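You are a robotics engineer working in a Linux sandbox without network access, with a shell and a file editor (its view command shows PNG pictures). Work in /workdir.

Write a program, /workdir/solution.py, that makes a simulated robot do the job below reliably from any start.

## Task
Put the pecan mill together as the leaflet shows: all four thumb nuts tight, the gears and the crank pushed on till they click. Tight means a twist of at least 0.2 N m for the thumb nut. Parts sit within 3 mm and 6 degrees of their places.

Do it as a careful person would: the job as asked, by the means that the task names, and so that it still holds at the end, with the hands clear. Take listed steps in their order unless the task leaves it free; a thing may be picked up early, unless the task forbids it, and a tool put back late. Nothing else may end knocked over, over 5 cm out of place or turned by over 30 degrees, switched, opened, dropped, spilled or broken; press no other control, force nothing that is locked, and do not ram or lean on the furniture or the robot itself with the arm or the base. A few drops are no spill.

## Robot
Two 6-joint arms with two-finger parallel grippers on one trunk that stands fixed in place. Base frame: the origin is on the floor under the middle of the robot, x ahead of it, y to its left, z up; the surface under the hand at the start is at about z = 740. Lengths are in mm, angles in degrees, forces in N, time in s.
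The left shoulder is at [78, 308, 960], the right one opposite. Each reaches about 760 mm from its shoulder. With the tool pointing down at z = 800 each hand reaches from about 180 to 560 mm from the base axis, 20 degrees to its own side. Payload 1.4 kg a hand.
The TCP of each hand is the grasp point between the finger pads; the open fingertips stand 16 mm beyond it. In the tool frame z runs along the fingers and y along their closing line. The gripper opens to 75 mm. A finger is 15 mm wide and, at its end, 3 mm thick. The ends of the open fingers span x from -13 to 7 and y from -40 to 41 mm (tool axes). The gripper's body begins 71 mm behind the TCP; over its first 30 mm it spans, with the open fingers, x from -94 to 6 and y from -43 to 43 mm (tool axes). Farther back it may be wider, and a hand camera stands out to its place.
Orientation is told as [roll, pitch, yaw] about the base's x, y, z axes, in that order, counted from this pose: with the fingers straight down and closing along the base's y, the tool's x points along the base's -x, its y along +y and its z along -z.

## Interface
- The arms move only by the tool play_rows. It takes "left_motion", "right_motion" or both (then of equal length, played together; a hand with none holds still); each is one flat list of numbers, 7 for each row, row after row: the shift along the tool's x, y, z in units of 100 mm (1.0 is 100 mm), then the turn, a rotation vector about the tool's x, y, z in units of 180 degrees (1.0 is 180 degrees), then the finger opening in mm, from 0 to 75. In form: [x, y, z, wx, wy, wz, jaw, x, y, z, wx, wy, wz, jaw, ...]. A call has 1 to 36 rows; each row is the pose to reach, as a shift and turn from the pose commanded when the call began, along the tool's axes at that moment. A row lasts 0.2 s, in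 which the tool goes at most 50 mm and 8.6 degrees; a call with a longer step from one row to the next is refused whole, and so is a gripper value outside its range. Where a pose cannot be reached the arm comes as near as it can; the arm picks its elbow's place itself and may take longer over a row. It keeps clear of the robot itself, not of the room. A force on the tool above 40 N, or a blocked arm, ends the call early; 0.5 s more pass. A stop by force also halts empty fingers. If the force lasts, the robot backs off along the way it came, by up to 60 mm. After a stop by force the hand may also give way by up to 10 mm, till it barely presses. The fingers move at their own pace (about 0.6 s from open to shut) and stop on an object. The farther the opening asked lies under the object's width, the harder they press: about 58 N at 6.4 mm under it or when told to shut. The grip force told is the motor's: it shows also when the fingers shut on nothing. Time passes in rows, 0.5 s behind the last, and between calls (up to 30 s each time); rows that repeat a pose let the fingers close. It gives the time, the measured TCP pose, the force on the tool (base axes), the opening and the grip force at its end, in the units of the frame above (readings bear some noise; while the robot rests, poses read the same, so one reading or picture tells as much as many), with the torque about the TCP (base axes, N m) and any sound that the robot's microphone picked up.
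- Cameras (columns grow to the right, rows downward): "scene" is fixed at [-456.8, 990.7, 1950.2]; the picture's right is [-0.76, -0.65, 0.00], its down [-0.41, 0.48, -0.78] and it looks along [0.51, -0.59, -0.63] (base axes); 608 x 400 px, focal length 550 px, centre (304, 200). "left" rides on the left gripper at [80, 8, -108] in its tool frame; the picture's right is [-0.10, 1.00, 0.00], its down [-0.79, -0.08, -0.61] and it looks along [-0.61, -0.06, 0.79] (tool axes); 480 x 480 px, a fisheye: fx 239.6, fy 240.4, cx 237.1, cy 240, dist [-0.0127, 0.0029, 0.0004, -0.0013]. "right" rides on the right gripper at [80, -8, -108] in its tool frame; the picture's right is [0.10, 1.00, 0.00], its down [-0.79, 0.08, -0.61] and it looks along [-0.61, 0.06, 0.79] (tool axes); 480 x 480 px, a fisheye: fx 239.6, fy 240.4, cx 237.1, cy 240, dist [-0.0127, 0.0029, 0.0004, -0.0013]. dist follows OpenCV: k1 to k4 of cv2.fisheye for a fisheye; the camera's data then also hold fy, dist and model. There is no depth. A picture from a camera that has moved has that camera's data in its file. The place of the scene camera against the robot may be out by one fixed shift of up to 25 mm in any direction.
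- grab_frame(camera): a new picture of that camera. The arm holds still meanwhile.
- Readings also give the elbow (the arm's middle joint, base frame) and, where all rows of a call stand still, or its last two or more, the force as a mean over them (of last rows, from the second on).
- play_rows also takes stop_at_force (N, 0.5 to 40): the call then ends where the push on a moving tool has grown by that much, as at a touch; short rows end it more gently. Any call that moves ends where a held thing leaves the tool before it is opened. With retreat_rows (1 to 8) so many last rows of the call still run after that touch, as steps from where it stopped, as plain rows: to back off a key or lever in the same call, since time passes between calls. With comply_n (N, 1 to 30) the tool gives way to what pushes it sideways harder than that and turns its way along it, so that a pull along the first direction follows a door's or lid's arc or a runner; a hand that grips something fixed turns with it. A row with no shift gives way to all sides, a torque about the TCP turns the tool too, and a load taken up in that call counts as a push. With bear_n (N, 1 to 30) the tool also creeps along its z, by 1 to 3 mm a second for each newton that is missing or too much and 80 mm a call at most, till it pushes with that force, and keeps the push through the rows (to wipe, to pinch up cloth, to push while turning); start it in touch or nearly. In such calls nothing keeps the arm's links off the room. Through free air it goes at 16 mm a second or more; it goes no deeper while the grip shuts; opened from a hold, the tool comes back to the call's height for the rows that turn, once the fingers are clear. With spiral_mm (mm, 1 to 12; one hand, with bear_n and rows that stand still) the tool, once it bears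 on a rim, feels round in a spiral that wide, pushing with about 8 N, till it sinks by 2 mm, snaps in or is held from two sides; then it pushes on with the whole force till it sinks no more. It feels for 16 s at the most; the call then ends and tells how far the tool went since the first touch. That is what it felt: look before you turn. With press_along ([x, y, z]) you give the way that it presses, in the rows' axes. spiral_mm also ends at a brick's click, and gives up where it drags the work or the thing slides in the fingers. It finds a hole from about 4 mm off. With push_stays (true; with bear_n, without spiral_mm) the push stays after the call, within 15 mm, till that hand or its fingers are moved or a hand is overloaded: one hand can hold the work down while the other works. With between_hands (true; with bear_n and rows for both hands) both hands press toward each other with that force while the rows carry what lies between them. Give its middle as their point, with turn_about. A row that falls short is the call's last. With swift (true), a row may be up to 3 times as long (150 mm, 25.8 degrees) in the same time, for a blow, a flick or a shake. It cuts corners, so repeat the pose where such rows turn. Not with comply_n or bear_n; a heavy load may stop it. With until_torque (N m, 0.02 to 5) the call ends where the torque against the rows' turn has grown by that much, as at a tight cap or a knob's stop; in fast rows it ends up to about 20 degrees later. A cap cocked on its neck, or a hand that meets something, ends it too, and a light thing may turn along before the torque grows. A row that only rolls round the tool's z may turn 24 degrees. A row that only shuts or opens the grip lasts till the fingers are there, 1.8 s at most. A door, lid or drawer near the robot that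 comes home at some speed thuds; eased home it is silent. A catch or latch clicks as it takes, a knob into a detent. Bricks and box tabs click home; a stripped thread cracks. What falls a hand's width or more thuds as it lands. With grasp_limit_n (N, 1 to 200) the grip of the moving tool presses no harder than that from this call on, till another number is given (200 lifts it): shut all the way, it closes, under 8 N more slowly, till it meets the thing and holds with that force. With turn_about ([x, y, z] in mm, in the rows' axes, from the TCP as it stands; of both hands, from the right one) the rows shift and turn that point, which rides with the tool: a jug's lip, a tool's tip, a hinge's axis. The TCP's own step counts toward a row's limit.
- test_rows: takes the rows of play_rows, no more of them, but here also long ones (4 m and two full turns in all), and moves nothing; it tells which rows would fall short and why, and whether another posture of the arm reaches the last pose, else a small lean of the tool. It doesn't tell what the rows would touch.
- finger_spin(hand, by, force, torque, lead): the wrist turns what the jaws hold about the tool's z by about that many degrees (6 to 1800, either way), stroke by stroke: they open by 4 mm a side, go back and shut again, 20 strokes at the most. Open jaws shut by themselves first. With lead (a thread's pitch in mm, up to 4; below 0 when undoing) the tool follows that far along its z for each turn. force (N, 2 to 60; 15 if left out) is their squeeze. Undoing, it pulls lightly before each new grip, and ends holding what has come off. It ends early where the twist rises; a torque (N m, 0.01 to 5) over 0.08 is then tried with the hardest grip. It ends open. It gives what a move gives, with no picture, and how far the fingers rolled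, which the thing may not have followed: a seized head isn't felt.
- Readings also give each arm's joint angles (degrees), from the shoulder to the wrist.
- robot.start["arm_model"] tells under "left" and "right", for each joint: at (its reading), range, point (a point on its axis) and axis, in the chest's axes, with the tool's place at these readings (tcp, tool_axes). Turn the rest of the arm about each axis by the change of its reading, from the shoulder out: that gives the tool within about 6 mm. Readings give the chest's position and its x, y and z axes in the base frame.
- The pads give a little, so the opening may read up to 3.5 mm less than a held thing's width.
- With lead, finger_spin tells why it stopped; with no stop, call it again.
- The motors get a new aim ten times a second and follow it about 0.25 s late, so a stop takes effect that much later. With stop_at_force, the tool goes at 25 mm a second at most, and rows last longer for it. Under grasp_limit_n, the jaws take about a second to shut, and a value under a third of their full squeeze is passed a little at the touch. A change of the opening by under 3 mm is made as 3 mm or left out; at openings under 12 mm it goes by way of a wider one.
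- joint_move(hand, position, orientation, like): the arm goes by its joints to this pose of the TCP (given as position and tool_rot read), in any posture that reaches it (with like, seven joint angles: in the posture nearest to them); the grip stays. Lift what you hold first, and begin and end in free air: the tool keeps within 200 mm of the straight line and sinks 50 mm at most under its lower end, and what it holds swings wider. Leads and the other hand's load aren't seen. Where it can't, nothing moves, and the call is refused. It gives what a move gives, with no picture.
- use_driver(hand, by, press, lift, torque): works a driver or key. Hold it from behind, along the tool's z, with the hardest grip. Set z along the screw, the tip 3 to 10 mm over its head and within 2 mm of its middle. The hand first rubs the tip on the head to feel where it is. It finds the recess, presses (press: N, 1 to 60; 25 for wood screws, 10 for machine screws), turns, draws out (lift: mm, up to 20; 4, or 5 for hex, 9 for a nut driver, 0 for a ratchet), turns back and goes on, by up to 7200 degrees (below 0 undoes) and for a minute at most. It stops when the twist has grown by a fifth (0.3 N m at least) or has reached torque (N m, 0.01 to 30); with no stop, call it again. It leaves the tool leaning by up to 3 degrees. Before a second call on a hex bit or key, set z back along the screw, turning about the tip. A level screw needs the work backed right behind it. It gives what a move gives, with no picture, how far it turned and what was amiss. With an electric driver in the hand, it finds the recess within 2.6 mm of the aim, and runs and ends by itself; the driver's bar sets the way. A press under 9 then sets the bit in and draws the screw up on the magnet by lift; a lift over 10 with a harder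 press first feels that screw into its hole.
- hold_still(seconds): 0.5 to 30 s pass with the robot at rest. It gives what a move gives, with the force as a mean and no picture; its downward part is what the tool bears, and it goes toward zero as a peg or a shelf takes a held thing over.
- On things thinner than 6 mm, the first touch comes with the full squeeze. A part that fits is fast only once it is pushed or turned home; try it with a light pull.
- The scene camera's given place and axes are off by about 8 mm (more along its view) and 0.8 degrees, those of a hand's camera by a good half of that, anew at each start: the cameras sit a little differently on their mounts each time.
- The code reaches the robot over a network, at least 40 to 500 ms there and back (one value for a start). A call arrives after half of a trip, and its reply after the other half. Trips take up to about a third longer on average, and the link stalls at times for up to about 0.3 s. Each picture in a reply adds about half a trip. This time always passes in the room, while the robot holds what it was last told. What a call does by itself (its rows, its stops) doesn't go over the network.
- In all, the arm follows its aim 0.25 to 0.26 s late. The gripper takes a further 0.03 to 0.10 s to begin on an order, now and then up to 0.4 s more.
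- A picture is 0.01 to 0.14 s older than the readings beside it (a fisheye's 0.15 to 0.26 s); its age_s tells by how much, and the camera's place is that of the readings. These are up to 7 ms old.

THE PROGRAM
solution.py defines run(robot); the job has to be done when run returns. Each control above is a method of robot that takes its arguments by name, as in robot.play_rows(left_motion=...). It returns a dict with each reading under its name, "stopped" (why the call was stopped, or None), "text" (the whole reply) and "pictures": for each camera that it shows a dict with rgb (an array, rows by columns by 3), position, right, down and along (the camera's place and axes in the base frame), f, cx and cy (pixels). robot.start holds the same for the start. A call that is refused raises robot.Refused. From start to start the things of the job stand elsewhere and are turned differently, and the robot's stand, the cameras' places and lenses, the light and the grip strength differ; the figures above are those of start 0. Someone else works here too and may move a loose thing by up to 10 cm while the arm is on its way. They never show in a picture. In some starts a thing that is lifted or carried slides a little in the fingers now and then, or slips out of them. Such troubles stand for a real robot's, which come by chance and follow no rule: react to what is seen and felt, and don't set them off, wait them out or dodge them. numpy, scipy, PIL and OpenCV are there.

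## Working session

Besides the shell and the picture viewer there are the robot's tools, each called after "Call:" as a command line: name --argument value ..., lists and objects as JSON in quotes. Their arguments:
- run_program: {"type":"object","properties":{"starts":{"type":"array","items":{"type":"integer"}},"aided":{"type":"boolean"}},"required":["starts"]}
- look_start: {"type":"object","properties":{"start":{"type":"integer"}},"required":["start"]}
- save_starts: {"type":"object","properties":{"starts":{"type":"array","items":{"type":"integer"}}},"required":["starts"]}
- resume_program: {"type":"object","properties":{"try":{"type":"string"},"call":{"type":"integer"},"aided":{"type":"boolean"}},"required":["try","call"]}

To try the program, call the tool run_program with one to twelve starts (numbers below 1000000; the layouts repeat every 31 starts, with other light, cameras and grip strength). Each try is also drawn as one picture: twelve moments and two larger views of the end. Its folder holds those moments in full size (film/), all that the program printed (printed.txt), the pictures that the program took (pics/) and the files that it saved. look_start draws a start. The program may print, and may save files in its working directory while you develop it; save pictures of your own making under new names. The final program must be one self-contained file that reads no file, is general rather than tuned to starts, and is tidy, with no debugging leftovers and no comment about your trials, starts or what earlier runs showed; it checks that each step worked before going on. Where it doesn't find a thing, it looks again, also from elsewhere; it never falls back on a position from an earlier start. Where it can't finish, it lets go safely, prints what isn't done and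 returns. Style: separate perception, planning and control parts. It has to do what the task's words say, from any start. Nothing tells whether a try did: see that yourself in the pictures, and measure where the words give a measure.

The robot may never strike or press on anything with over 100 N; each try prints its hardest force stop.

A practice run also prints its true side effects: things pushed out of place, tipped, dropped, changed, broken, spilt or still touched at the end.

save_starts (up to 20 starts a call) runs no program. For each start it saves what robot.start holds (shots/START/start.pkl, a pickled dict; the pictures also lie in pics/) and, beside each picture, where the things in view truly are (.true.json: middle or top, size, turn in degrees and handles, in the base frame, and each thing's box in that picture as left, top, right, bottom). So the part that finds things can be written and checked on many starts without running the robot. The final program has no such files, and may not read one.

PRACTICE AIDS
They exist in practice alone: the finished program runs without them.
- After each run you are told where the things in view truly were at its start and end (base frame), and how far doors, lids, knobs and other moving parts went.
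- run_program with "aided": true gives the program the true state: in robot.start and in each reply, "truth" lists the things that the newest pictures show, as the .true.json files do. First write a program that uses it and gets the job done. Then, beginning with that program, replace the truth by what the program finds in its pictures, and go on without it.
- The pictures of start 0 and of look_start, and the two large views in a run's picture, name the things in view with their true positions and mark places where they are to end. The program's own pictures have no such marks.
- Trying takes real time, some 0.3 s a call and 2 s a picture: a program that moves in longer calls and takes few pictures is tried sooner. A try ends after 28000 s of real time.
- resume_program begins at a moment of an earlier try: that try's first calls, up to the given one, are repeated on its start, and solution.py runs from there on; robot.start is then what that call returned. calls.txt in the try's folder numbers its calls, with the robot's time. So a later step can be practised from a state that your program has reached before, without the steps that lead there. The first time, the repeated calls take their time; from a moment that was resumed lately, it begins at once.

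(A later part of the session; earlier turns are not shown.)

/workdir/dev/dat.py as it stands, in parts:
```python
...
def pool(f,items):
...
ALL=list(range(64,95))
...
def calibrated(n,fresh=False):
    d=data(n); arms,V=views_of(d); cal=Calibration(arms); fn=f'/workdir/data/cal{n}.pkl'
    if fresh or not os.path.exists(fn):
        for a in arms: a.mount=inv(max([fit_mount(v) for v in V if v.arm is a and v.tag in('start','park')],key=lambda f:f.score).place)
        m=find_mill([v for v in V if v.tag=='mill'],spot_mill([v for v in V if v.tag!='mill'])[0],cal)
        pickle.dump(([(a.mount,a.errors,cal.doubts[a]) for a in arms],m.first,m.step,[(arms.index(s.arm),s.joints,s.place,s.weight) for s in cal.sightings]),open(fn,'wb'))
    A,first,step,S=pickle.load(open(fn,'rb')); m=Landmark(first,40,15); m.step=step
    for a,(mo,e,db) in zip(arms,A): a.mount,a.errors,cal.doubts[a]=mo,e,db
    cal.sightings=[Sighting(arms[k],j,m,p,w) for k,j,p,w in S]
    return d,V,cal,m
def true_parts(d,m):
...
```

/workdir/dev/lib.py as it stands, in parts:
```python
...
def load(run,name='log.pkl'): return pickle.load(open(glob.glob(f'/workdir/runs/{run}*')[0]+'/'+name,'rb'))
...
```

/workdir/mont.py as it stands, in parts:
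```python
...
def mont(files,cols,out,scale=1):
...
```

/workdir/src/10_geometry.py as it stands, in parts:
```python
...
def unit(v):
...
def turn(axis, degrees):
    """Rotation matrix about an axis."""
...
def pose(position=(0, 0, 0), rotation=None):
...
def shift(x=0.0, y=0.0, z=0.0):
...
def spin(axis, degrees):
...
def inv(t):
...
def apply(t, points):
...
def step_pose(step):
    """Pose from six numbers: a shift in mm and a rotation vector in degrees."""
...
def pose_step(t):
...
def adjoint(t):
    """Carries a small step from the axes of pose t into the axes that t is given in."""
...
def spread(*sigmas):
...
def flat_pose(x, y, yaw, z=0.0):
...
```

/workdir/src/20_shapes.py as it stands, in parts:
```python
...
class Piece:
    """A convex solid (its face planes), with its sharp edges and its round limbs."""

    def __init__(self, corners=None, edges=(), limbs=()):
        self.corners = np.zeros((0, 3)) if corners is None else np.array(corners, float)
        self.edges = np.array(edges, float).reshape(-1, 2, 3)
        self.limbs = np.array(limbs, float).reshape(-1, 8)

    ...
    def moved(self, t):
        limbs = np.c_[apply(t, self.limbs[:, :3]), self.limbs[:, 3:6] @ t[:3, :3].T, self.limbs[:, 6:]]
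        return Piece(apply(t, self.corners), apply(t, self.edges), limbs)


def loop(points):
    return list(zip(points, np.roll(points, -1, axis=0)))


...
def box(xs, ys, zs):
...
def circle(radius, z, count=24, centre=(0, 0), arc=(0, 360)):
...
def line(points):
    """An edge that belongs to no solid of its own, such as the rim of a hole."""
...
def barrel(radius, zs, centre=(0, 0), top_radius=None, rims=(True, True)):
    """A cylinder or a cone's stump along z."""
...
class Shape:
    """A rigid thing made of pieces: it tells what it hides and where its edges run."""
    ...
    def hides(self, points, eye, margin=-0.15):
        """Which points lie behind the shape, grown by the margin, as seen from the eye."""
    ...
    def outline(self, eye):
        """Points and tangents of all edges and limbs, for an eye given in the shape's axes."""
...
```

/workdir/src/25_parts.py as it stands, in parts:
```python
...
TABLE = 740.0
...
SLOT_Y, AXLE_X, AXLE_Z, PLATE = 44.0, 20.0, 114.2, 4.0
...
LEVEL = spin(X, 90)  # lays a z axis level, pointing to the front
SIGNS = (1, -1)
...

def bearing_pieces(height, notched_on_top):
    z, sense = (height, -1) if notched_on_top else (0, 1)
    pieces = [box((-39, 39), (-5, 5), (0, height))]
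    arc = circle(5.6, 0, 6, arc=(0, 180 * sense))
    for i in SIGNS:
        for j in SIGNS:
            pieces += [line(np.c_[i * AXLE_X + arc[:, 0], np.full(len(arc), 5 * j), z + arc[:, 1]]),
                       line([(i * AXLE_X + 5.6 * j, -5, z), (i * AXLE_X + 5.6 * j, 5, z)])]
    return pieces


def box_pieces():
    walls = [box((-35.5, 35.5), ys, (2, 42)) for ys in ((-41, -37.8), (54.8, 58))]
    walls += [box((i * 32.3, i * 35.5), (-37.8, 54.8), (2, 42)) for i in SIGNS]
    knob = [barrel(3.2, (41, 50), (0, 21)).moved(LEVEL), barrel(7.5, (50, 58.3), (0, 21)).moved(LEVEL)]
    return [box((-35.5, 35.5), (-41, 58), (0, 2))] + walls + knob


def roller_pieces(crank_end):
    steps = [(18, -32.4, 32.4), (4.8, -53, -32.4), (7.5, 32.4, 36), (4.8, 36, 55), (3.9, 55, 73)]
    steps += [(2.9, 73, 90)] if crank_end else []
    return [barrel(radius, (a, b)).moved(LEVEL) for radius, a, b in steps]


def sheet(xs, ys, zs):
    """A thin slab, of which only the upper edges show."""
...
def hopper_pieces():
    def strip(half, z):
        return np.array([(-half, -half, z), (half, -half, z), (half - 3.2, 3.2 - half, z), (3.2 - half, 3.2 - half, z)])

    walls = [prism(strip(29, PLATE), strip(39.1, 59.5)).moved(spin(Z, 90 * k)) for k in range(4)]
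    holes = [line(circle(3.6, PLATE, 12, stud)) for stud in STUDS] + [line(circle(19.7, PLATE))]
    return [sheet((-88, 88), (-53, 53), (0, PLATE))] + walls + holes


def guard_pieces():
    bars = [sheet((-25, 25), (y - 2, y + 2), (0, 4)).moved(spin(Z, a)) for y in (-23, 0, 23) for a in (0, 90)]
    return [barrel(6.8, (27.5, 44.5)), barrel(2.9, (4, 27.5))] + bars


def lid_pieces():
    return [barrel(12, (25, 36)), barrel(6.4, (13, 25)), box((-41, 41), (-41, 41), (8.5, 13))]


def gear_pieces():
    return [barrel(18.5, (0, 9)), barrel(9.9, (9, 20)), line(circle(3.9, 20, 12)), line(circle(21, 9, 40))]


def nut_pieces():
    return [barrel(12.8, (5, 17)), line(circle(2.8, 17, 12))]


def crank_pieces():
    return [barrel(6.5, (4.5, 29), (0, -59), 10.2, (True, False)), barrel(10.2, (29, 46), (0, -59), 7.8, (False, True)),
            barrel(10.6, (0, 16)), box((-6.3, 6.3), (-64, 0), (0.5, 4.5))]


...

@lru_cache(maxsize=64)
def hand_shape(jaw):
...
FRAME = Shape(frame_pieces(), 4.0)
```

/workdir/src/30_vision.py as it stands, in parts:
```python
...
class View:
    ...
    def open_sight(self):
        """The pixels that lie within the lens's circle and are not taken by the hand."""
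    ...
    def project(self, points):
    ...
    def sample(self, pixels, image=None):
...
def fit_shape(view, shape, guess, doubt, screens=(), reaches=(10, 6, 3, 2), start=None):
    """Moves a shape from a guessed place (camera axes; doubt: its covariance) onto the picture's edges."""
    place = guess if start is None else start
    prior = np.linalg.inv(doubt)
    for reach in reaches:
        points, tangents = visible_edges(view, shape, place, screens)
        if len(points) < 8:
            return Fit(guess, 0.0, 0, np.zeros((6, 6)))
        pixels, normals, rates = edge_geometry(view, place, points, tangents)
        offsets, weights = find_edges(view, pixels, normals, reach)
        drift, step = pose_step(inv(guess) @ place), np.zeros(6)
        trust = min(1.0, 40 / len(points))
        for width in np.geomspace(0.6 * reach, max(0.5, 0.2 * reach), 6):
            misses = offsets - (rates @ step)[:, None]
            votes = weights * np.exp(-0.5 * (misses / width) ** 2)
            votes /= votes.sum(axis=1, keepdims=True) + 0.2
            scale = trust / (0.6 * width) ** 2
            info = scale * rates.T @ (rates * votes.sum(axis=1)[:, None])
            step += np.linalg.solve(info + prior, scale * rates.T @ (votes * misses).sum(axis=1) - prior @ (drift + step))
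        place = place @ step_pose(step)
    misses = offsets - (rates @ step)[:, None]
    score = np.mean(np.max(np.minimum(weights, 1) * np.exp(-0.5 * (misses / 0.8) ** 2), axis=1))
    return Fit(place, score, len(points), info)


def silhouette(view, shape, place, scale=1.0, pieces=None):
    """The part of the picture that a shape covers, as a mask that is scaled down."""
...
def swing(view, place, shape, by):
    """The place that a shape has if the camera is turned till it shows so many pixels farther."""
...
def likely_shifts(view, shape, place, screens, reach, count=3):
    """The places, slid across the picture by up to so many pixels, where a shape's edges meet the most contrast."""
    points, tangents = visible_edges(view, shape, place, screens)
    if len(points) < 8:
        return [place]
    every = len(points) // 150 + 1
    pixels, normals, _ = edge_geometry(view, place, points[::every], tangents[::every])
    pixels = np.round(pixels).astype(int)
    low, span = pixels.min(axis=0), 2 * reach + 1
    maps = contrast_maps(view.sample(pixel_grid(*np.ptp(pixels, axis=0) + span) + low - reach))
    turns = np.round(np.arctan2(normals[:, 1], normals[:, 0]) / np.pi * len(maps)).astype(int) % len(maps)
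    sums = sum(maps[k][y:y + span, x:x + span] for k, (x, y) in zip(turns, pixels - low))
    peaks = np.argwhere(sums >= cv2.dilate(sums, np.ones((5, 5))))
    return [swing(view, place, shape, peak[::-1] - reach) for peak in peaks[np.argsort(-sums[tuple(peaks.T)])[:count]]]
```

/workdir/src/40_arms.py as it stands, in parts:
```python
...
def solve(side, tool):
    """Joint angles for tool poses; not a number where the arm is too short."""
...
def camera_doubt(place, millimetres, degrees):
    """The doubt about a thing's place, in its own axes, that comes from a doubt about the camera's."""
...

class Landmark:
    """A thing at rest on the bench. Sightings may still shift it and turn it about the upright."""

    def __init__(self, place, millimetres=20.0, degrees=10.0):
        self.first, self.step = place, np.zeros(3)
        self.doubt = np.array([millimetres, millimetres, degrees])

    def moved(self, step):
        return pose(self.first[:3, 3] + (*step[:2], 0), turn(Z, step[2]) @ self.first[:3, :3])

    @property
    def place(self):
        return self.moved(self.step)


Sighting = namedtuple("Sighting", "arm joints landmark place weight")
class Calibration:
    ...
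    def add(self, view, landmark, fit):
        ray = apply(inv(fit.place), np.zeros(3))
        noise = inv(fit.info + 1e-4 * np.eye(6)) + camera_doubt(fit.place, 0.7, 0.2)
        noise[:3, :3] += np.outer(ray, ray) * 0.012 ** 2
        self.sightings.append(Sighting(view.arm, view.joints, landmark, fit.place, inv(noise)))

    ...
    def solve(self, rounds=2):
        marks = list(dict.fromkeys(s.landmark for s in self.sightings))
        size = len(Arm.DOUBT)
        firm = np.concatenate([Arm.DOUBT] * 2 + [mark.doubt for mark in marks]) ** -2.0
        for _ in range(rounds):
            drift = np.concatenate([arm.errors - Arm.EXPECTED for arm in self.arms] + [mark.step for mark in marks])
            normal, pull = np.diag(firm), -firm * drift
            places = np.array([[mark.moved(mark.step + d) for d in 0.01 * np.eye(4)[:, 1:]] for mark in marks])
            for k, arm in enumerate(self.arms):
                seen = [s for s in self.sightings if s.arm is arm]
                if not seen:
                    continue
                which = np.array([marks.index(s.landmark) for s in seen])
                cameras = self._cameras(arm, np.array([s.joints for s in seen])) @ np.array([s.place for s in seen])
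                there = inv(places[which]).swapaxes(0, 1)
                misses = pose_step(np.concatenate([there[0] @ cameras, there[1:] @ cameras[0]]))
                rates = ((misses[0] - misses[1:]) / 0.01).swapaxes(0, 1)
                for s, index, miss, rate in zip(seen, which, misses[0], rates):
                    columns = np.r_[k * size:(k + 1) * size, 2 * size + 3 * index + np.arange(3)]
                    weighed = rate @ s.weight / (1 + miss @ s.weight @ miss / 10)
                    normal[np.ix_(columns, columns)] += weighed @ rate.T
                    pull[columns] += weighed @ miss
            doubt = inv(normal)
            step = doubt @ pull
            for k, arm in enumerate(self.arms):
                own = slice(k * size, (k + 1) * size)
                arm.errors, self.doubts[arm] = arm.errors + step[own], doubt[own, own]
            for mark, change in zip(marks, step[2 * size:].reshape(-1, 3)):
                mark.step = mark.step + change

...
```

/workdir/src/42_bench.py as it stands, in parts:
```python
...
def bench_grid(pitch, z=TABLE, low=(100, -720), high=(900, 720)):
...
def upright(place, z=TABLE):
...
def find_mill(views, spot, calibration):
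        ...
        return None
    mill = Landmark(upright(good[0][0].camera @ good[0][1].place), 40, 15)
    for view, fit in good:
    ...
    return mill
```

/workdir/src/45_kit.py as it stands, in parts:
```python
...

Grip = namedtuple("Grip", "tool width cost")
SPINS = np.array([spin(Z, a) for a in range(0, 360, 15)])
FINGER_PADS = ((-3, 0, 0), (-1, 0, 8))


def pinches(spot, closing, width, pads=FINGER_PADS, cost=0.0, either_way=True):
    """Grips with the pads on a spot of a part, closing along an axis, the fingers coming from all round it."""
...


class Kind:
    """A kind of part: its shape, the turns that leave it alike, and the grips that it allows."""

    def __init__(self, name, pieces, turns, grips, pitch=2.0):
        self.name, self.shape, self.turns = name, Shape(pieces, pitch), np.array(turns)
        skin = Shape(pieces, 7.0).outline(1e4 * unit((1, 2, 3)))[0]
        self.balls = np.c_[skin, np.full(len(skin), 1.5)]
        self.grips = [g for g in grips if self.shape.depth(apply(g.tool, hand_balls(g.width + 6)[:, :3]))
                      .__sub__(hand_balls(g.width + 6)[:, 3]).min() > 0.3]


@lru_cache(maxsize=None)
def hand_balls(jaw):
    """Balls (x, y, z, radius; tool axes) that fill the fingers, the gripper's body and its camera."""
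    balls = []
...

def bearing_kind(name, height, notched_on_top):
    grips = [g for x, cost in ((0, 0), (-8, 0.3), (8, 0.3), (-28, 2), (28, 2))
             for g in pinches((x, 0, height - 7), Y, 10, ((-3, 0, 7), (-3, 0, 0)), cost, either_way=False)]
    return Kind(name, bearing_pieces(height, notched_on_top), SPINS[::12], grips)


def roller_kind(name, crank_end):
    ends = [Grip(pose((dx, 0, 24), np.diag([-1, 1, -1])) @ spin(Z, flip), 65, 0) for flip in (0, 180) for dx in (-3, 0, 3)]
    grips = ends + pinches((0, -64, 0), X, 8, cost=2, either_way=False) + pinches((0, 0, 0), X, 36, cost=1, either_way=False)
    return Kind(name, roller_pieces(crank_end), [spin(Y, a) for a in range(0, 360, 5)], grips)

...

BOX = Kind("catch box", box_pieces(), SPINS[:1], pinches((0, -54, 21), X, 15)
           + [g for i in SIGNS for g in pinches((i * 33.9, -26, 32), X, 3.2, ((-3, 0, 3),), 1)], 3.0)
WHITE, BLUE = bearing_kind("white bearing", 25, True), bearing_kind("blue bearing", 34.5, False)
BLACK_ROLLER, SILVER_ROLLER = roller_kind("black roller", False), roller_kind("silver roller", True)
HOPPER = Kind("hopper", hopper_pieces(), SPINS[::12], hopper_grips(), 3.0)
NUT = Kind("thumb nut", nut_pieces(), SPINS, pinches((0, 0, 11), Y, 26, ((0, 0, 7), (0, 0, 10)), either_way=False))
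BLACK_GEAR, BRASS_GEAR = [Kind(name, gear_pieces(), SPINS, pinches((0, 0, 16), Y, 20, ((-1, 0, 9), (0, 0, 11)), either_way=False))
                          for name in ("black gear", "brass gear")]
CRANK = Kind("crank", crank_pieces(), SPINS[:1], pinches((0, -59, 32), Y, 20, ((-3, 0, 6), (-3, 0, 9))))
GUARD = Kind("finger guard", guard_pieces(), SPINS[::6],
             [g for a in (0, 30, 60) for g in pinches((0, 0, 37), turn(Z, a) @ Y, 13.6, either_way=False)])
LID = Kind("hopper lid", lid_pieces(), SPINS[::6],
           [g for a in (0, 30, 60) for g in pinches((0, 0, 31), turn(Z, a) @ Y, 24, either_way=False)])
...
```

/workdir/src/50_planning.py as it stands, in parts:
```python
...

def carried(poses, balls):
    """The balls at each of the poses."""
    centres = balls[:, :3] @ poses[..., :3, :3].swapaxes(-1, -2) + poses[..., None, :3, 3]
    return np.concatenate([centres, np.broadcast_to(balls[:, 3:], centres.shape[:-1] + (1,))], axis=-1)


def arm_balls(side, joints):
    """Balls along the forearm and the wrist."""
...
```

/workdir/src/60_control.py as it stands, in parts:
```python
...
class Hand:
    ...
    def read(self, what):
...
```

View /workdir/v/a.jpg

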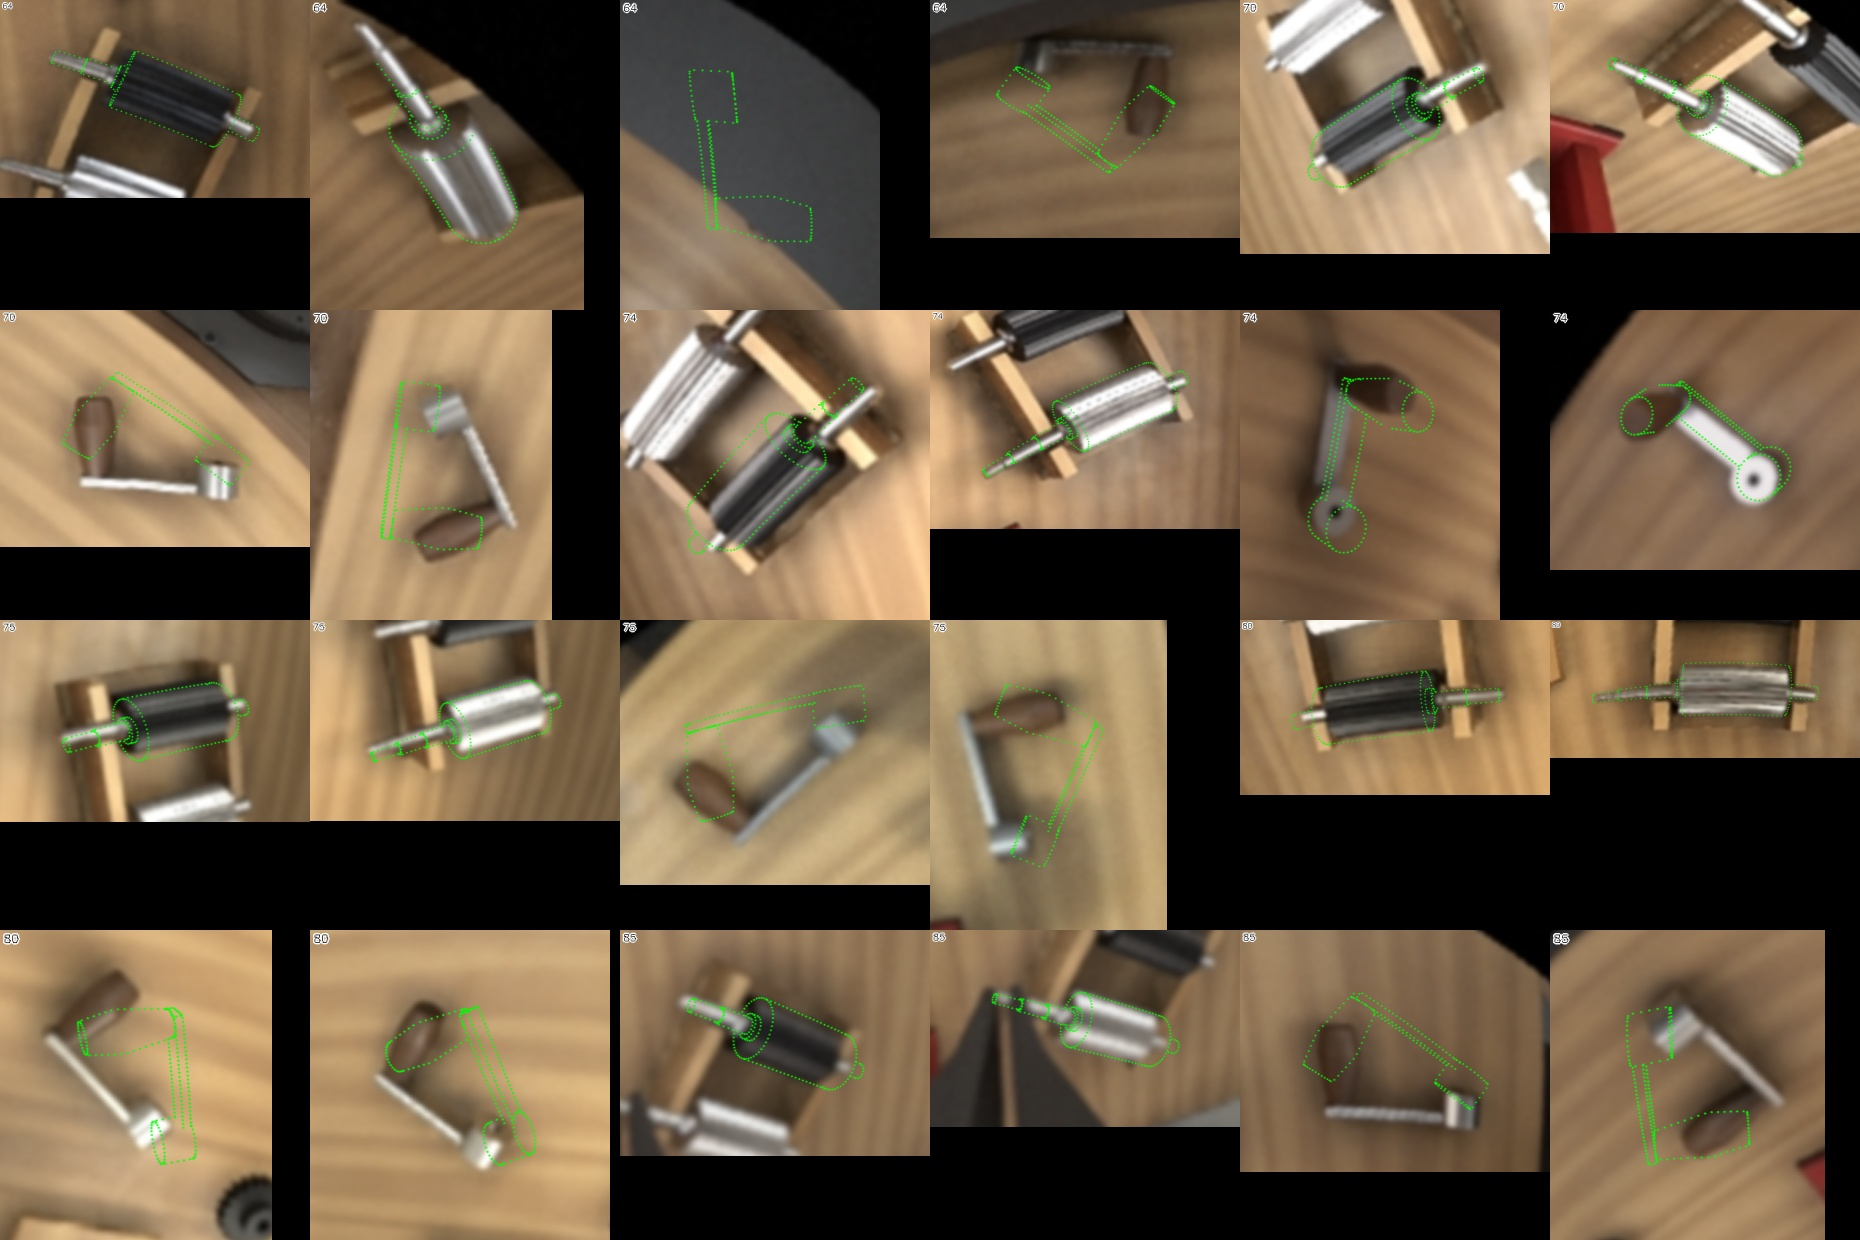

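```bash
cd /workdir; python3 - <<'E'
s=open('src/20_shapes.py').read()
s=s.replace('''    def __init__(self, corners=None, edges=(), limbs=()):
''','''    def __init__(self, corners=None, edges=(), limbs=(), paint=None):
        self.paint = paint
''').replace("return Piece(apply(t, self.corners), apply(t, self.edges), limbs)","return Piece(apply(t, self.corners), apply(t, self.edges), limbs, self.paint)")
s=s.replace('''def loop(points):''','''def painted(paint, *pieces):
    return [Piece(piece.corners, piece.edges, piece.limbs, paint) for piece in pieces]


def loop(points):''')
open('src/20_shapes.py','w').write(s)
s=open('src/25_parts.py').read()
s=s.replace('''def bearing_pieces(height, notched_on_top):''','''def bearing_pieces(paint, height, notched_on_top):''').replace("pieces = [box((-39, 39), (-5, 5), (0, height))]","pieces = painted(paint, box((-39, 39), (-5, 5), (0, height)))")
s=s.replace('''    knob = [barrel(3.2, (41, 50), (0, 21)).moved(LEVEL), barrel(7.5, (50, 58.3), (0, 21)).moved(LEVEL)]
    return [box((-35.5, 35.5), (-41, 58), (0, 2))] + walls + knob''','''    knob = [barrel(3.2, (41, 50), (0, 21)).moved(LEVEL), barrel(7.5, (50, 58.3), (0, 21)).moved(LEVEL)]
    return painted("wooden", box((-35.5, 35.5), (-41, 58), (0, 2)), *walls) + painted("brass", *knob)''')
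s=s.replace('''def roller_pieces(crank_end):
    steps = [(18, -32.4, 32.4), (4.8, -53, -32.4), (7.5, 32.4, 36), (4.8, 36, 55), (3.9, 55, 73)]
    steps += [(2.9, 73, 90)] if crank_end else []
    return [barrel(radius, (a, b)).moved(LEVEL) for radius, a, b in steps]''','''def roller_pieces(paint, crank_end):
    steps = [(18, -32.4, 32.4), (4.8, -53, -32.4), (7.5, 32.4, 36), (4.8, 36, 55), (3.9, 55, 73)]
    steps += [(2.9, 73, 90)] if crank_end else []
    body, *shaft = [barrel(radius, (a, b)).moved(LEVEL) for radius, a, b in steps]
    return painted(paint, body) + painted("grey", *shaft)''')
s=s.replace("return [sheet((-88, 88), (-53, 53), (0, PLATE))] + walls + holes",'return painted("grey", sheet((-88, 88), (-53, 53), (0, PLATE)), *walls) + holes')
s=s.replace("return [barrel(6.8, (27.5, 44.5)), barrel(2.9, (4, 27.5))] + bars",'return painted("white", barrel(6.8, (27.5, 44.5)), barrel(2.9, (4, 27.5)), *bars)')
s=s.replace("return [barrel(12, (25, 36)), barrel(6.4, (13, 25)), box((-41, 41), (-41, 41), (8.5, 13))]",'return painted("brown", barrel(12, (25, 36)), barrel(6.4, (13, 25))) + [box((-41, 41), (-41, 41), (8.5, 13))]')
s=s.replace('''def gear_pieces():
    return [barrel(18.5, (0, 9)), barrel(9.9, (9, 20)), line(circle(3.9, 20, 12)), line(circle(21, 9, 40))]''','''def gear_pieces(paint):
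    return painted(paint, barrel(18.5, (0, 9)), barrel(9.9, (9, 20))) + [line(circle(3.9, 20, 12)), line(circle(21, 9, 40))]''')
s=s.replace("return [barrel(12.8, (5, 17)), line(circle(2.8, 17, 12))]",'return painted("black", barrel(12.8, (5, 17))) + [line(circle(2.8, 17, 12))]')
s=s.replace('''    return [barrel(6.5, (4.5, 29), (0, -59), 10.2, (True, False)), barrel(10.2, (29, 46), (0, -59), 7.8, (False, True)),
            barrel(10.6, (0, 16)), box((-6.3, 6.3), (-64, 0), (0.5, 4.5))]''','''    handle = barrel(6.5, (4.5, 29), (0, -59), 10.2, (True, False)), barrel(10.2, (29, 46), (0, -59), 7.8, (False, True))
    return painted("brown", *handle) + painted("grey", barrel(10.6, (0, 16)), box((-6.3, 6.3), (-64, 0), (0.5, 4.5)))''')
s=s.rstrip()+'''
CHEST = Shape([Piece(box((-90, 155), (-440, 440), (825, 895)).corners)])
'''
open('src/25_parts.py','w').write(s)
E
git mv 2>/dev/null; cat > /tmp/a.py <<'E'
exec(open('/workdir/dev/dat.py').read())
E
python3 - <<'E'
s=open('/workdir/src/45_kit.py').read()
a=s.index('class Kind'); b=s.index('@lru_cache')
s=s[:a]+'''class Kind:
    """A kind of part: its shape, the turns that leave it alike, the ways that it can lie, and the grips that it allows."""

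    def __init__(self, name, pieces, turns, rests, grips, pitch=2.0):
        self.name, self.shape, self.turns, self.rests = name, Shape(pieces, pitch), np.array(turns), rests
        skin = Shape(pieces, 7.0).outline(1e4 * unit((1, 2, 3)))[0]
        self.balls = np.c_[skin, np.full(len(skin), 1.5)]
        self.grips = [g for g in grips if self._clears(carried(g.tool, hand_balls(g.width + 6)))]

    def _clears(self, balls):
        return np.min(self.shape.depth(balls[:, :3]) - balls[:, 3]) > 0.3


'''+s[b:]
s=s.replace('''Grip = namedtuple("Grip", "tool width cost")
''','''Grip = namedtuple("Grip", "tool width cost")
Rest = namedtuple("Rest", "place period")  # a part's place over a spot of the bench, and the turn that leaves it alike
''')
s=s.replace('''def pinches(''','''def carried(poses, balls):
    """The balls at each of the poses."""
    centres = balls[:, :3] @ poses[..., :3, :3].swapaxes(-1, -2) + poses[..., None, :3, 3]
    return np.concatenate([centres, np.broadcast_to(balls[:, 3:], centres.shape[:-1] + (1,))], axis=-1)


def pinches(''')
s=s.replace("def bearing_kind(name, height, notched_on_top):","def bearing_kind(paint, height, notched_on_top):")
s=s.replace('''    return Kind(name, bearing_pieces(height, notched_on_top), SPINS[::12], grips)''','''    rests = [Rest(shift(), 180), Rest(shift(y=height / 2, z=5) @ LEVEL, 360), Rest(shift(z=height) @ spin(X, 180), 180)]
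    return Kind(f"{paint} bearing", bearing_pieces(paint, height, notched_on_top), SPINS[::12], rests, grips)''')
s=s.replace("def roller_kind(name, crank_end):","def roller_kind(name, paint, crank_end):")
s=s.replace('''    return Kind(name, roller_pieces(crank_end), [spin(Y, a) for a in range(0, 360, 5)], grips)''','''    rests = [Rest(shift(z=29), 360), Rest(shift(z=18), 360)]
    return Kind(name, roller_pieces(paint, crank_end), [spin(Y, a) for a in range(0, 360, 5)], rests, grips)''')
s=s.replace('box_pieces(), SPINS[:1], ','box_pieces(), SPINS[:1], [Rest(shift(), 360)], ')
s=s.replace('bearing_kind("white bearing"','bearing_kind("white"').replace('bearing_kind("blue bearing"','bearing_kind("blue"')
s=s.replace('"black roller", False','"black roller", "black", False').replace('"silver roller", True','"silver roller", "grey", True')
s=s.replace('hopper_pieces(), SPINS[::12], ','hopper_pieces(), SPINS[::12], [Rest(shift(), 180)], ')
s=s.replace('nut_pieces(), SPINS, ','nut_pieces(), SPINS, [Rest(shift(), 0)], ')
s=s.replace('Kind(name, gear_pieces(), SPINS, ','Kind(f"{paint} gear", gear_pieces(paint), SPINS, [Rest(shift(), 0)], ').replace('for name in ("black gear", "brass gear")','for paint in ("black", "brass")')
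s=s.replace('crank_pieces(), SPINS[:1], ','crank_pieces(), SPINS[:1],\n             [Rest(shift(y=30, z=10.6) @ spin(Y, 90 * i) @ shift(z=-20), 360) for i in SIGNS] + [Rest(shift(y=30), 360)],\n             ')
s=s.replace('guard_pieces(), SPINS[::6],','guard_pieces(), SPINS[::6], [Rest(shift(), 90)],').replace('lid_pieces(), SPINS[::6],','lid_pieces(), SPINS[::6], [Rest(shift(), 90)],')
open('/workdir/src/45_kit.py','w').write(s)
s=open('/workdir/src/50_planning.py').read()
a=s.index('def carried'); b=s.index('def arm_balls'); open('/workdir/src/50_planning.py','w').write(s[:a]+s[b:])
E
cat > src/43_finder.py <<'E'
# ---------------------------------------------------------------- perception: finding parts

PAINTS = ("grey", "black", "white", "blue", "brass", "brown", "wooden")
LAYERS = np.array([4.0, 13.0, 22.0, 31.0, 42.0])
CELL = 4.0


def ramp(value, zero, one):
    return np.clip((value - zero) / (one - zero), 0, 1)


def paint_maps(view):
    """For each pixel and each of the paints, how well they agree: from 0 to 255."""
    light, red, blue = cv2.split(view.tint)
    grey = ramp(blue, 0.05, 0.15) * ramp(blue, 0.55, 0.42) * ramp(red, -0.01, -0.08)
    black = np.maximum(grey * ramp(light, 0.0, -0.35), ramp(light, -0.7, -1.1) * ramp(blue, -0.3, -0.1) * ramp(red, 0.25, 0.1))
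    brown = ramp(red + 0.55 * blue, 0.02, 0.06) * ramp(light, -0.05, -0.2) * ramp(red, 0.35, 0.25) * ramp(blue, -0.2, -0.08)
    wooden = ramp(abs(light), 0.12, 0.35) * ramp(blue, 0.13, 0.06) * ramp(blue, -0.6, -0.4) * ramp(red, 0.4, 0.3)
    maps = (grey, black, grey * ramp(light, -0.45, -0.05), ramp(blue, 0.4, 0.55), ramp(blue, -0.3, -0.55), brown, wooden)
    return np.uint8(255 * np.dstack(maps))


def sight_lines(view, screens):
    """The pixels that are taken neither by the hand nor by the screens (shapes with their places on the bench)."""
    mask, there = view.open_sight.copy(), inv(view.camera)
    for shape, place in screens:
        mask &= silhouette(view, shape, there @ place) == 0
    return mask


@lru_cache(maxsize=None)
def stencils(kind, rest):
    """For each turn of a lying part, weights on the cells round it: for its paints inside it, against them beside it."""
    place, period = kind.rests[rest]
    half = int(np.hypot(*apply(place, kind.shape.corners)[:, :2].T).max() / CELL) + 5
    grid = np.stack(np.meshgrid(*[CELL * np.arange(-half, half + 1)] * 2, LAYERS, indexing="ij"), axis=-1)
    coats = {paint: Shape([Piece(p.corners) for p in kind.shape.pieces if p.paint == paint])
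             for paint in {p.paint for p in kind.shape.pieces} - {None}}
    found = {}
    for yaw in np.arange(0, max(period, 1), 15 if half < 22 else 10):
        points = apply(inv(spin(Z, yaw) @ place), grid.reshape(-1, 3))
        found[yaw] = []
        for paint, coat in coats.items():
            depth = coat.depth(points).reshape(grid.shape[:-1])
            inside = ramp(depth, 1.5, -1.5)
            beside = (depth.min(axis=2, keepdims=True) > 7) & (depth < 15) & inside.any(axis=(0, 1))
            weights = (inside / inside.sum() - beside / beside.sum()) / len(coats)
            found[yaw] += [(PAINTS.index(paint), layer, np.float32(weights[..., layer]))
                           for layer in range(len(LAYERS)) if weights[..., layer].any()]
    return found


Guess = namedtuple("Guess", "score kind place")


class PaintVotes:
    """For cells above a stretch of the bench, the share of the pictures that show each paint there."""

    def __init__(self, views, screens, low=(100, -720), high=(900, 720)):
        self.grid = bench_grid(CELL, TABLE + LAYERS, low, high).astype(np.float32)
        votes, seen = np.zeros(self.grid.shape[:-1] + (len(PAINTS),), np.float32), np.float32(0.02)
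        for view in views:
            points = apply(np.float32(inv(view.camera)), self.grid)
            pixels = view.project(points)
            weight = view.sample(pixels, np.uint8(sight_lines(view, screens)))
            weight *= np.minimum(1, 250 / np.linalg.norm(points, axis=-1)) ** 4
            votes += weight[..., None] * view.sample(pixels, paint_maps(view))
            seen = seen + weight
        self.shares = np.ascontiguousarray((votes / (255 * seen[..., None])).transpose(3, 2, 0, 1))

    def guesses(self, kind, count):
        """The likeliest spots for a kind of part; for each the ways that it may lie there, the best first."""
        ways = [(rest, yaw) for rest in range(len(kind.rests)) for yaw in stencils(kind, rest)]
        scores = np.array([sum(cv2.filter2D(self.shares[paint, layer], -1, weights)
                               for paint, layer, weights in stencils(kind, rest)[yaw]) for rest, yaw in ways])
        best = scores.max(axis=0)
        peaks = np.argwhere((best >= cv2.dilate(best, np.ones((11, 11)))) & (best > 0.1))
        for i, j in peaks[np.argsort(-best[tuple(peaks.T)])[:count]]:
            near = np.s_[max(i - 5, 0):i + 6, max(j - 5, 0):j + 6]
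            spots = self.grid[near][:, :, 0, :2].reshape(-1, 2)
            guesses = [Guess(score[near].max(), kind, flat_pose(*spots[score[near].argmax()], yaw, TABLE) @ kind.rests[rest].place)
                       for (rest, yaw), score in zip(ways, scores)]
            yield sorted((g for g in guesses if g.score > 0.75 * best[i, j]), key=lambda g: -g.score)
E
cat > /tmp/a.py <<'E'
exec(open('/workdir/dev/dat.py').read())
KS=[k for k in globals().values() if isinstance(k,Kind)]
t=time.process_time(); [stencils(k,r) for k in KS for r in range(len(k.rests))]; print('stencils',time.process_time()-t)
def f(n):
    d,V,cal,m=calibrated(n); t=time.process_time(); pv=PaintVotes(V,[(FRAME,m.place),(CHEST,np.eye(4))]); t1=time.process_time(); T=true_parts(d,m); out={}
    for k in KS:
        G=list(pv.guesses(k,12)); tp=[apply(P,k.shape.centre) for kk,P in T if kk is k]
        dist=np.array([[np.linalg.norm((apply(g[0].place,k.shape.centre)-p)[:2]) for p in tp] for g in G]).reshape(len(G),len(tp))
        hit=[(dist[:,j].argmin(),dist[:,j].min()) for j in range(len(tp))] if G else []
        out[k.name]=([(i,G[i][0].score,dd,len(G[i])) for i,dd in hit],[g[0].score for g,dd in zip(G,dist) if not len(dd) or dd.min()>40][:1])
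    return n,t1-t,time.process_time()-t1,out
R=pool(f,ALL); print(np.mean([r[1:3] for r in R],0))
for k in KS:
    H=np.array([(r[0],*h) for r in R for h in r[3][k.name][0]]); F=[x for r in R for x in r[3][k.name][1]]
    print(k.name,len(H),'rank',np.bincount(H[:,1].astype(int)),'score',np.percentile(H[:,2],[0,10,50]),'dist',np.percentile(H[:,3],[50,90,100]),'ways',H[:,4].mean().round(),'false',np.percentile(F or [0],[50,100]),'bad',H[H[:,3]>22][:,0])
E
time python3 /tmp/a.py
```

```text
stencils 2.67709609
[2.26 5.65]
catch box 31 rank [22  1  0  2  1  0  1  0  2  2] score [0.22 0.25 0.38] dist [  6.75  12.03 238.7 ] ways 5.0 false [0.36 0.42] bad [77.]
white bearing 62 rank [30 24  1  1  0  2  1  1  0  0  0  2] score [0.43 0.55 0.69] dist [  4.87   8.91 215.84] ways 5.0 false [0.56 0.61] bad [70. 74. 84.]
blue bearing 62 rank [32 30] score [0.15 0.42 0.62] dist [ 4.53 10.53 57.36] ways 7.0 false [0. 0.] bad [78. 78.]
black roller 31 rank [31] score [0.4  0.43 0.53] dist [ 3.93 12.79 20.55] ways 7.0 false [0.32 0.37] bad []
silver roller 31 rank [16 14  0  1] score [0.65 0.72 0.77] dist [ 4.97  7.95 10.71] ways 24.0 false [0.76 0.82] bad []
hopper 31 rank [29  0  1  1] score [0.44 0.68 0.75] dist [4.32 7.15 9.16] ways 5.0 false [0.55 0.7 ] bad []
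thumb nut 78 rank [24 12 17 16  9] score [0.57 0.66 0.76] dist [ 3.9   8.25 14.51] ways 1.0 false [0.78 0.85] bad []
black gear 31 rank [31] score [0.74 0.77 0.88] dist [ 3.73  7.12 13.25] ways 1.0 false [0.65 0.68] bad []
brass gear 31 rank [31] score [0.59 0.71 0.78] dist [4.47 8.   9.95] ways 1.0 false [0.29 0.49] bad []
crank 31 rank [30  0  1] score [0.37 0.59 0.65] dist [ 4.12  6.87 12.98] ways 2.0 false [0.41 0.63] bad []
finger guard 31 rank [13  3  5  4  2  4] score [0.5  0.56 0.67] dist [ 5.6   9.34 11.08] ways 4.0 false [0.71 0.77] bad []
hopper lid 31 rank [31] score [0.54 0.63 0.71] dist [ 4.58  9.13 13.39] ways 6.0 false [0.49 0.62] bad []
real	2m11.693s
user	4m11.051s
sys	0m2.608s
```

```bash
cd /workdir; python3 - <<'E'
s=open('src/30_vision.py').read()
s=s.replace('''    """The places, slid across the picture by up to so many pixels, where a shape's edges meet the most contrast."""''','''    """The places, slid across the picture by up to so many pixels, where a shape's edges meet the most contrast, and how much."""''')
s=s.replace('''    if len(points) < 8:
        return [place]''','''    if len(points) < 8:
        return [(place, 0.0)]''')
s=s.replace('''    return [swing(view, place, shape, peak[::-1] - reach) for peak in peaks[np.argsort(-sums[tuple(peaks.T)])[:count]]]''','''    return [(swing(view, place, shape, (x - reach, y - reach)), sums[y, x] / len(pixels))
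            for y, x in peaks[np.argsort(-sums[tuple(peaks.T)])[:count]]]


def search_shape(view, shape, guess, doubt, screens, reach):
    """Fits a shape that may show up to so many pixels away from where it is guessed."""
    starts = [place for place, _ in likely_shifts(view, shape, guess, screens, reach, 1 + reach // 8)]
    return max((fit_shape(view, shape, guess, doubt, screens, (4, 3, 2), start) for start in starts), key=lambda fit: fit.score)''')
open('src/30_vision.py','w').write(s)
s=open('src/40_arms.py').read()
s=s.replace('''    """A thing at rest on the bench. Sightings may still shift it and turn it about the upright."""

    def __init__(self, place, millimetres=20.0, degrees=10.0):
        self.first, self.step = place, np.zeros(3)
        self.doubt = np.array([millimetres, millimetres, degrees])

    def moved(self, step):
        return pose(self.first[:3, 3] + (*step[:2], 0), turn(Z, step[2]) @ self.first[:3, :3])
''','''    """A thing at rest on the bench. Sightings may still shift it and turn it about the upright."""

    def __init__(self, place, height_doubt=0.3):
        self.first, self.step, self.doubt = place, np.zeros(4), np.array([40, 40, height_doubt, 15])

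    def moved(self, step):
        return pose(self.first[:3, 3] + step[:3], turn(Z, step[3]) @ self.first[:3, :3])
''')
s=s.replace("0.01 * np.eye(4)[:, 1:]] for mark","0.01 * np.eye(5)[:, 1:]] for mark").replace("2 * size + 3 * index + np.arange(3)","2 * size + 4 * index + np.arange(4)").replace("step[2 * size:].reshape(-1, 3)","step[2 * size:].reshape(-1, 4)")
s=s.replace('''class Landmark:''','''def bench_doubt(place, sideways, upward, yaw, tilt=0.3):
    """The doubt, in its own axes, about the place of a thing that lies on the bench."""
    carry = adjoint(pose(rotation=place[:3, :3].T))
    return carry @ spread(sideways, sideways, upward, tilt, tilt, yaw) @ carry.T


def fit_noise(fit):
    """The doubt that a fit leaves, in the thing's axes: a thing's size tells its distance only roughly."""
    ray = inv(fit.place)[:3, 3]
    noise = inv(fit.info + 1e-4 * np.eye(6)) + camera_doubt(fit.place, 0.7, 0.2)
    noise[:3, :3] += np.outer(ray, ray) * (0.012 if fit.count > 300 else 0.04) ** 2
    return noise


def merge(place, doubt, measures):
    """The likeliest place for a guess and for measured places, each with its doubt; outliers count less."""
    steps = np.array([pose_step(inv(place) @ seen) for seen, _ in measures])
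    weights, step = inv(np.array([noise for _, noise in measures])), np.zeros(6)
    for slack in (1e4, 100, 20, 10):
        counted = weights / (1 + np.einsum("ni,nij,nj->n", steps - step, weights, steps - step) / slack)[:, None, None]
        step = np.linalg.solve(inv(doubt) + counted.sum(axis=0), np.einsum("nij,nj->i", counted, steps))
    return place @ step_pose(step)


class Landmark:''')
s=s.replace('''        ray = apply(inv(fit.place), np.zeros(3))
        noise = inv(fit.info + 1e-4 * np.eye(6)) + camera_doubt(fit.place, 0.7, 0.2)
        noise[:3, :3] += np.outer(ray, ray) * 0.012 ** 2
        self.sightings.append(Sighting(view.arm, view.joints, landmark, fit.place, inv(noise)))''','''        self.sightings.append(Sighting(view.arm, view.joints, landmark, fit.place, inv(fit_noise(fit))))''')
open('src/40_arms.py','w').write(s)
s=open('src/42_bench.py').read()
s=s.replace("good[0][1].place), 40, 15)","good[0][1].place))"); open('src/42_bench.py','w').write(s)
s=open('dev/dat.py').read()
s=s.replace("m=Landmark(first,40,15); m.step=step","m=Landmark(first); m.step=step if len(step)==4 else np.insert(step,2,0)"); open('dev/dat.py','w').write(s)
E
cat >> src/43_finder.py <<'E'


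def screens_for(view, things):
    there = inv(view.camera)
    return [view.hand] + [(shape, there @ place, 1.0) for shape, place in things]


def near_things(things, spot, reach=170):
    return [(shape, place) for shape, place in things if np.linalg.norm(apply(place, shape.centre) - spot) < shape.radius + reach]


def best_views(views, shape, place, things, count):
    """The pictures that show a thing the largest and least hidden."""
    points = apply(place, shape.centre + 0.6 * (shape.corners[::len(shape.corners) // 8] - shape.centre))
    rated = []
    for view in views:
        camera = view.camera
        clear = view.sample(view.project(apply(inv(camera), points)), np.uint8(view.open_sight))[:] > 0
        for screen, at in things:
            clear &= ~screen.hides(apply(inv(at), points), apply(inv(at), camera[:3, 3]), 3.0)
        rated.append(clear.mean() ** 2 / np.linalg.norm(camera[:3, 3] - points.mean(axis=0)))
    return [views[k] for k in np.argsort(rated)[::-1][:count] if rated[k] > 1 / 900]


Find = namedtuple("Find", "score kind place sightings")


def examine(guesses, views, things, calibration):
    """Tries the ways that a part may lie at a spot against the edges in the best pictures."""
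    kind, shape = guesses[0].kind, guesses[0].kind.shape
    things = near_things(things, guesses[0].place[:3, 3])
    views = best_views(views, shape, guesses[0].place, things, 5)
    if len(views) < 2:
        return Find(0.0, kind, guesses[0].place, [])
    screens = [screens_for(view, things) for view in views]

    def contrast(guess):
        return np.mean([likely_shifts(view, shape, inv(view.camera) @ guess.place, hidden, 9, 1)[0][1]
                        for view, hidden in zip(views[:3], screens)])

    guess = max(guesses[:12], key=lambda g: contrast(g) + 0.5 * g.score) if len(guesses) > 1 else guesses[0]
    place, lift = guess.place, 4.0 if kind.racked else 0.3
    for reach, sideways, yaw in ((9, 6, 6), (4, 1.5, 1.5)):
        doubts = [calibration.doubt(view, place) for view in views]
        fits = [search_shape(view, shape, inv(view.camera) @ place, doubt + bench_doubt(place, sideways, lift, yaw), hidden, reach)
                for view, doubt, hidden in zip(views, doubts, screens)]
        measures = [(view.camera @ fit.place, (fit_noise(fit) + doubt) / (fit.score + 0.01) ** 2)
                    for view, fit, doubt in zip(views, fits, doubts)]
        place = merge(guess.place, bench_doubt(guess.place, 20, lift, 20, 0.02), measures)
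    edges = np.mean(sorted(fit.score for fit in fits)[-3:])
    return Find((guess.score, edges), kind, place, list(zip(views, fits)))
E
python3 - <<'E'
s=open('/workdir/src/45_kit.py').read()
s=s.replace("grips, pitch=2.0):","grips, pitch=2.0, racked=False):").replace('''        skin = Shape''','''        self.racked = racked
        skin = Shape''').replace("SPINS[::12], rests, grips)","SPINS[::12], rests, grips, racked=True)")
open('/workdir/src/45_kit.py','w').write(s)
E
cat > /tmp/a.py <<'E'
exec(open('/workdir/dev/dat.py').read())
KS=[k for k in globals().values() if isinstance(k,Kind)]
[stencils(k,r) for k in KS for r in range(len(k.rests))]
def f(n):
    d,V,cal,m=calibrated(n); th=[(FRAME,m.place),(CHEST,np.eye(4))]; pv=PaintVotes(V,th); T=true_parts(d,m); out=[]; t=time.process_time()
    for k in KS:
        for G in pv.guesses(k,7):
            c=apply(G[0].place,k.shape.centre); near=min(T,key=lambda x:np.linalg.norm((apply(x[1],x[0].shape.centre)-c)[:2])); dist=np.linalg.norm((apply(near[1],near[0].shape.centre)-c)[:2])
            F=examine(G,V,th,cal)
            if F.sightings: out.append((n,k.name,near[0].name,dist,*F.score,F.place,near[1]))
    return out,time.process_time()-t
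R=pool(f,ALL); print(np.mean([r[1] for r in R])); R=[x for r in R for x in r[0]]; pickle.dump(R,open('/tmp/R.pkl','wb'))
E
time python3 /tmp/a.py
cat > /tmp/b.py <<'E'
import pickle,cv2,numpy as np,sys
sys.path.insert(0,'/workdir'); from mont import mont
R=pickle.load(open('/tmp/R.pkl','rb')); ims=[]
for k in dict.fromkeys(r[1] for r in R):
    im=np.full((400,400,3),255,np.uint8); im[::40]=220; im[:,::40]=220
    for r in R:
        if r[1]==k:
            col=(0,160,0) if r[2]==k and r[3]<25 else (255,160,0) if r[3]<45 else (0,0,255) if abs(r[6][1,3])<560 else (200,0,200)
            cv2.circle(im,(int(r[4]*400),int(400-r[5]*400)),2,col,-1)
    cv2.putText(im,k,(4,16),0,.6,(0,0,0),1); ims.append(im)
mont(ims,4,'/workdir/v/a.png')
E
python3 /tmp/b.py
```

```text
20.716254629096774
real	6m12.671s
user	11m58.000s
sys	0m1.497s
```

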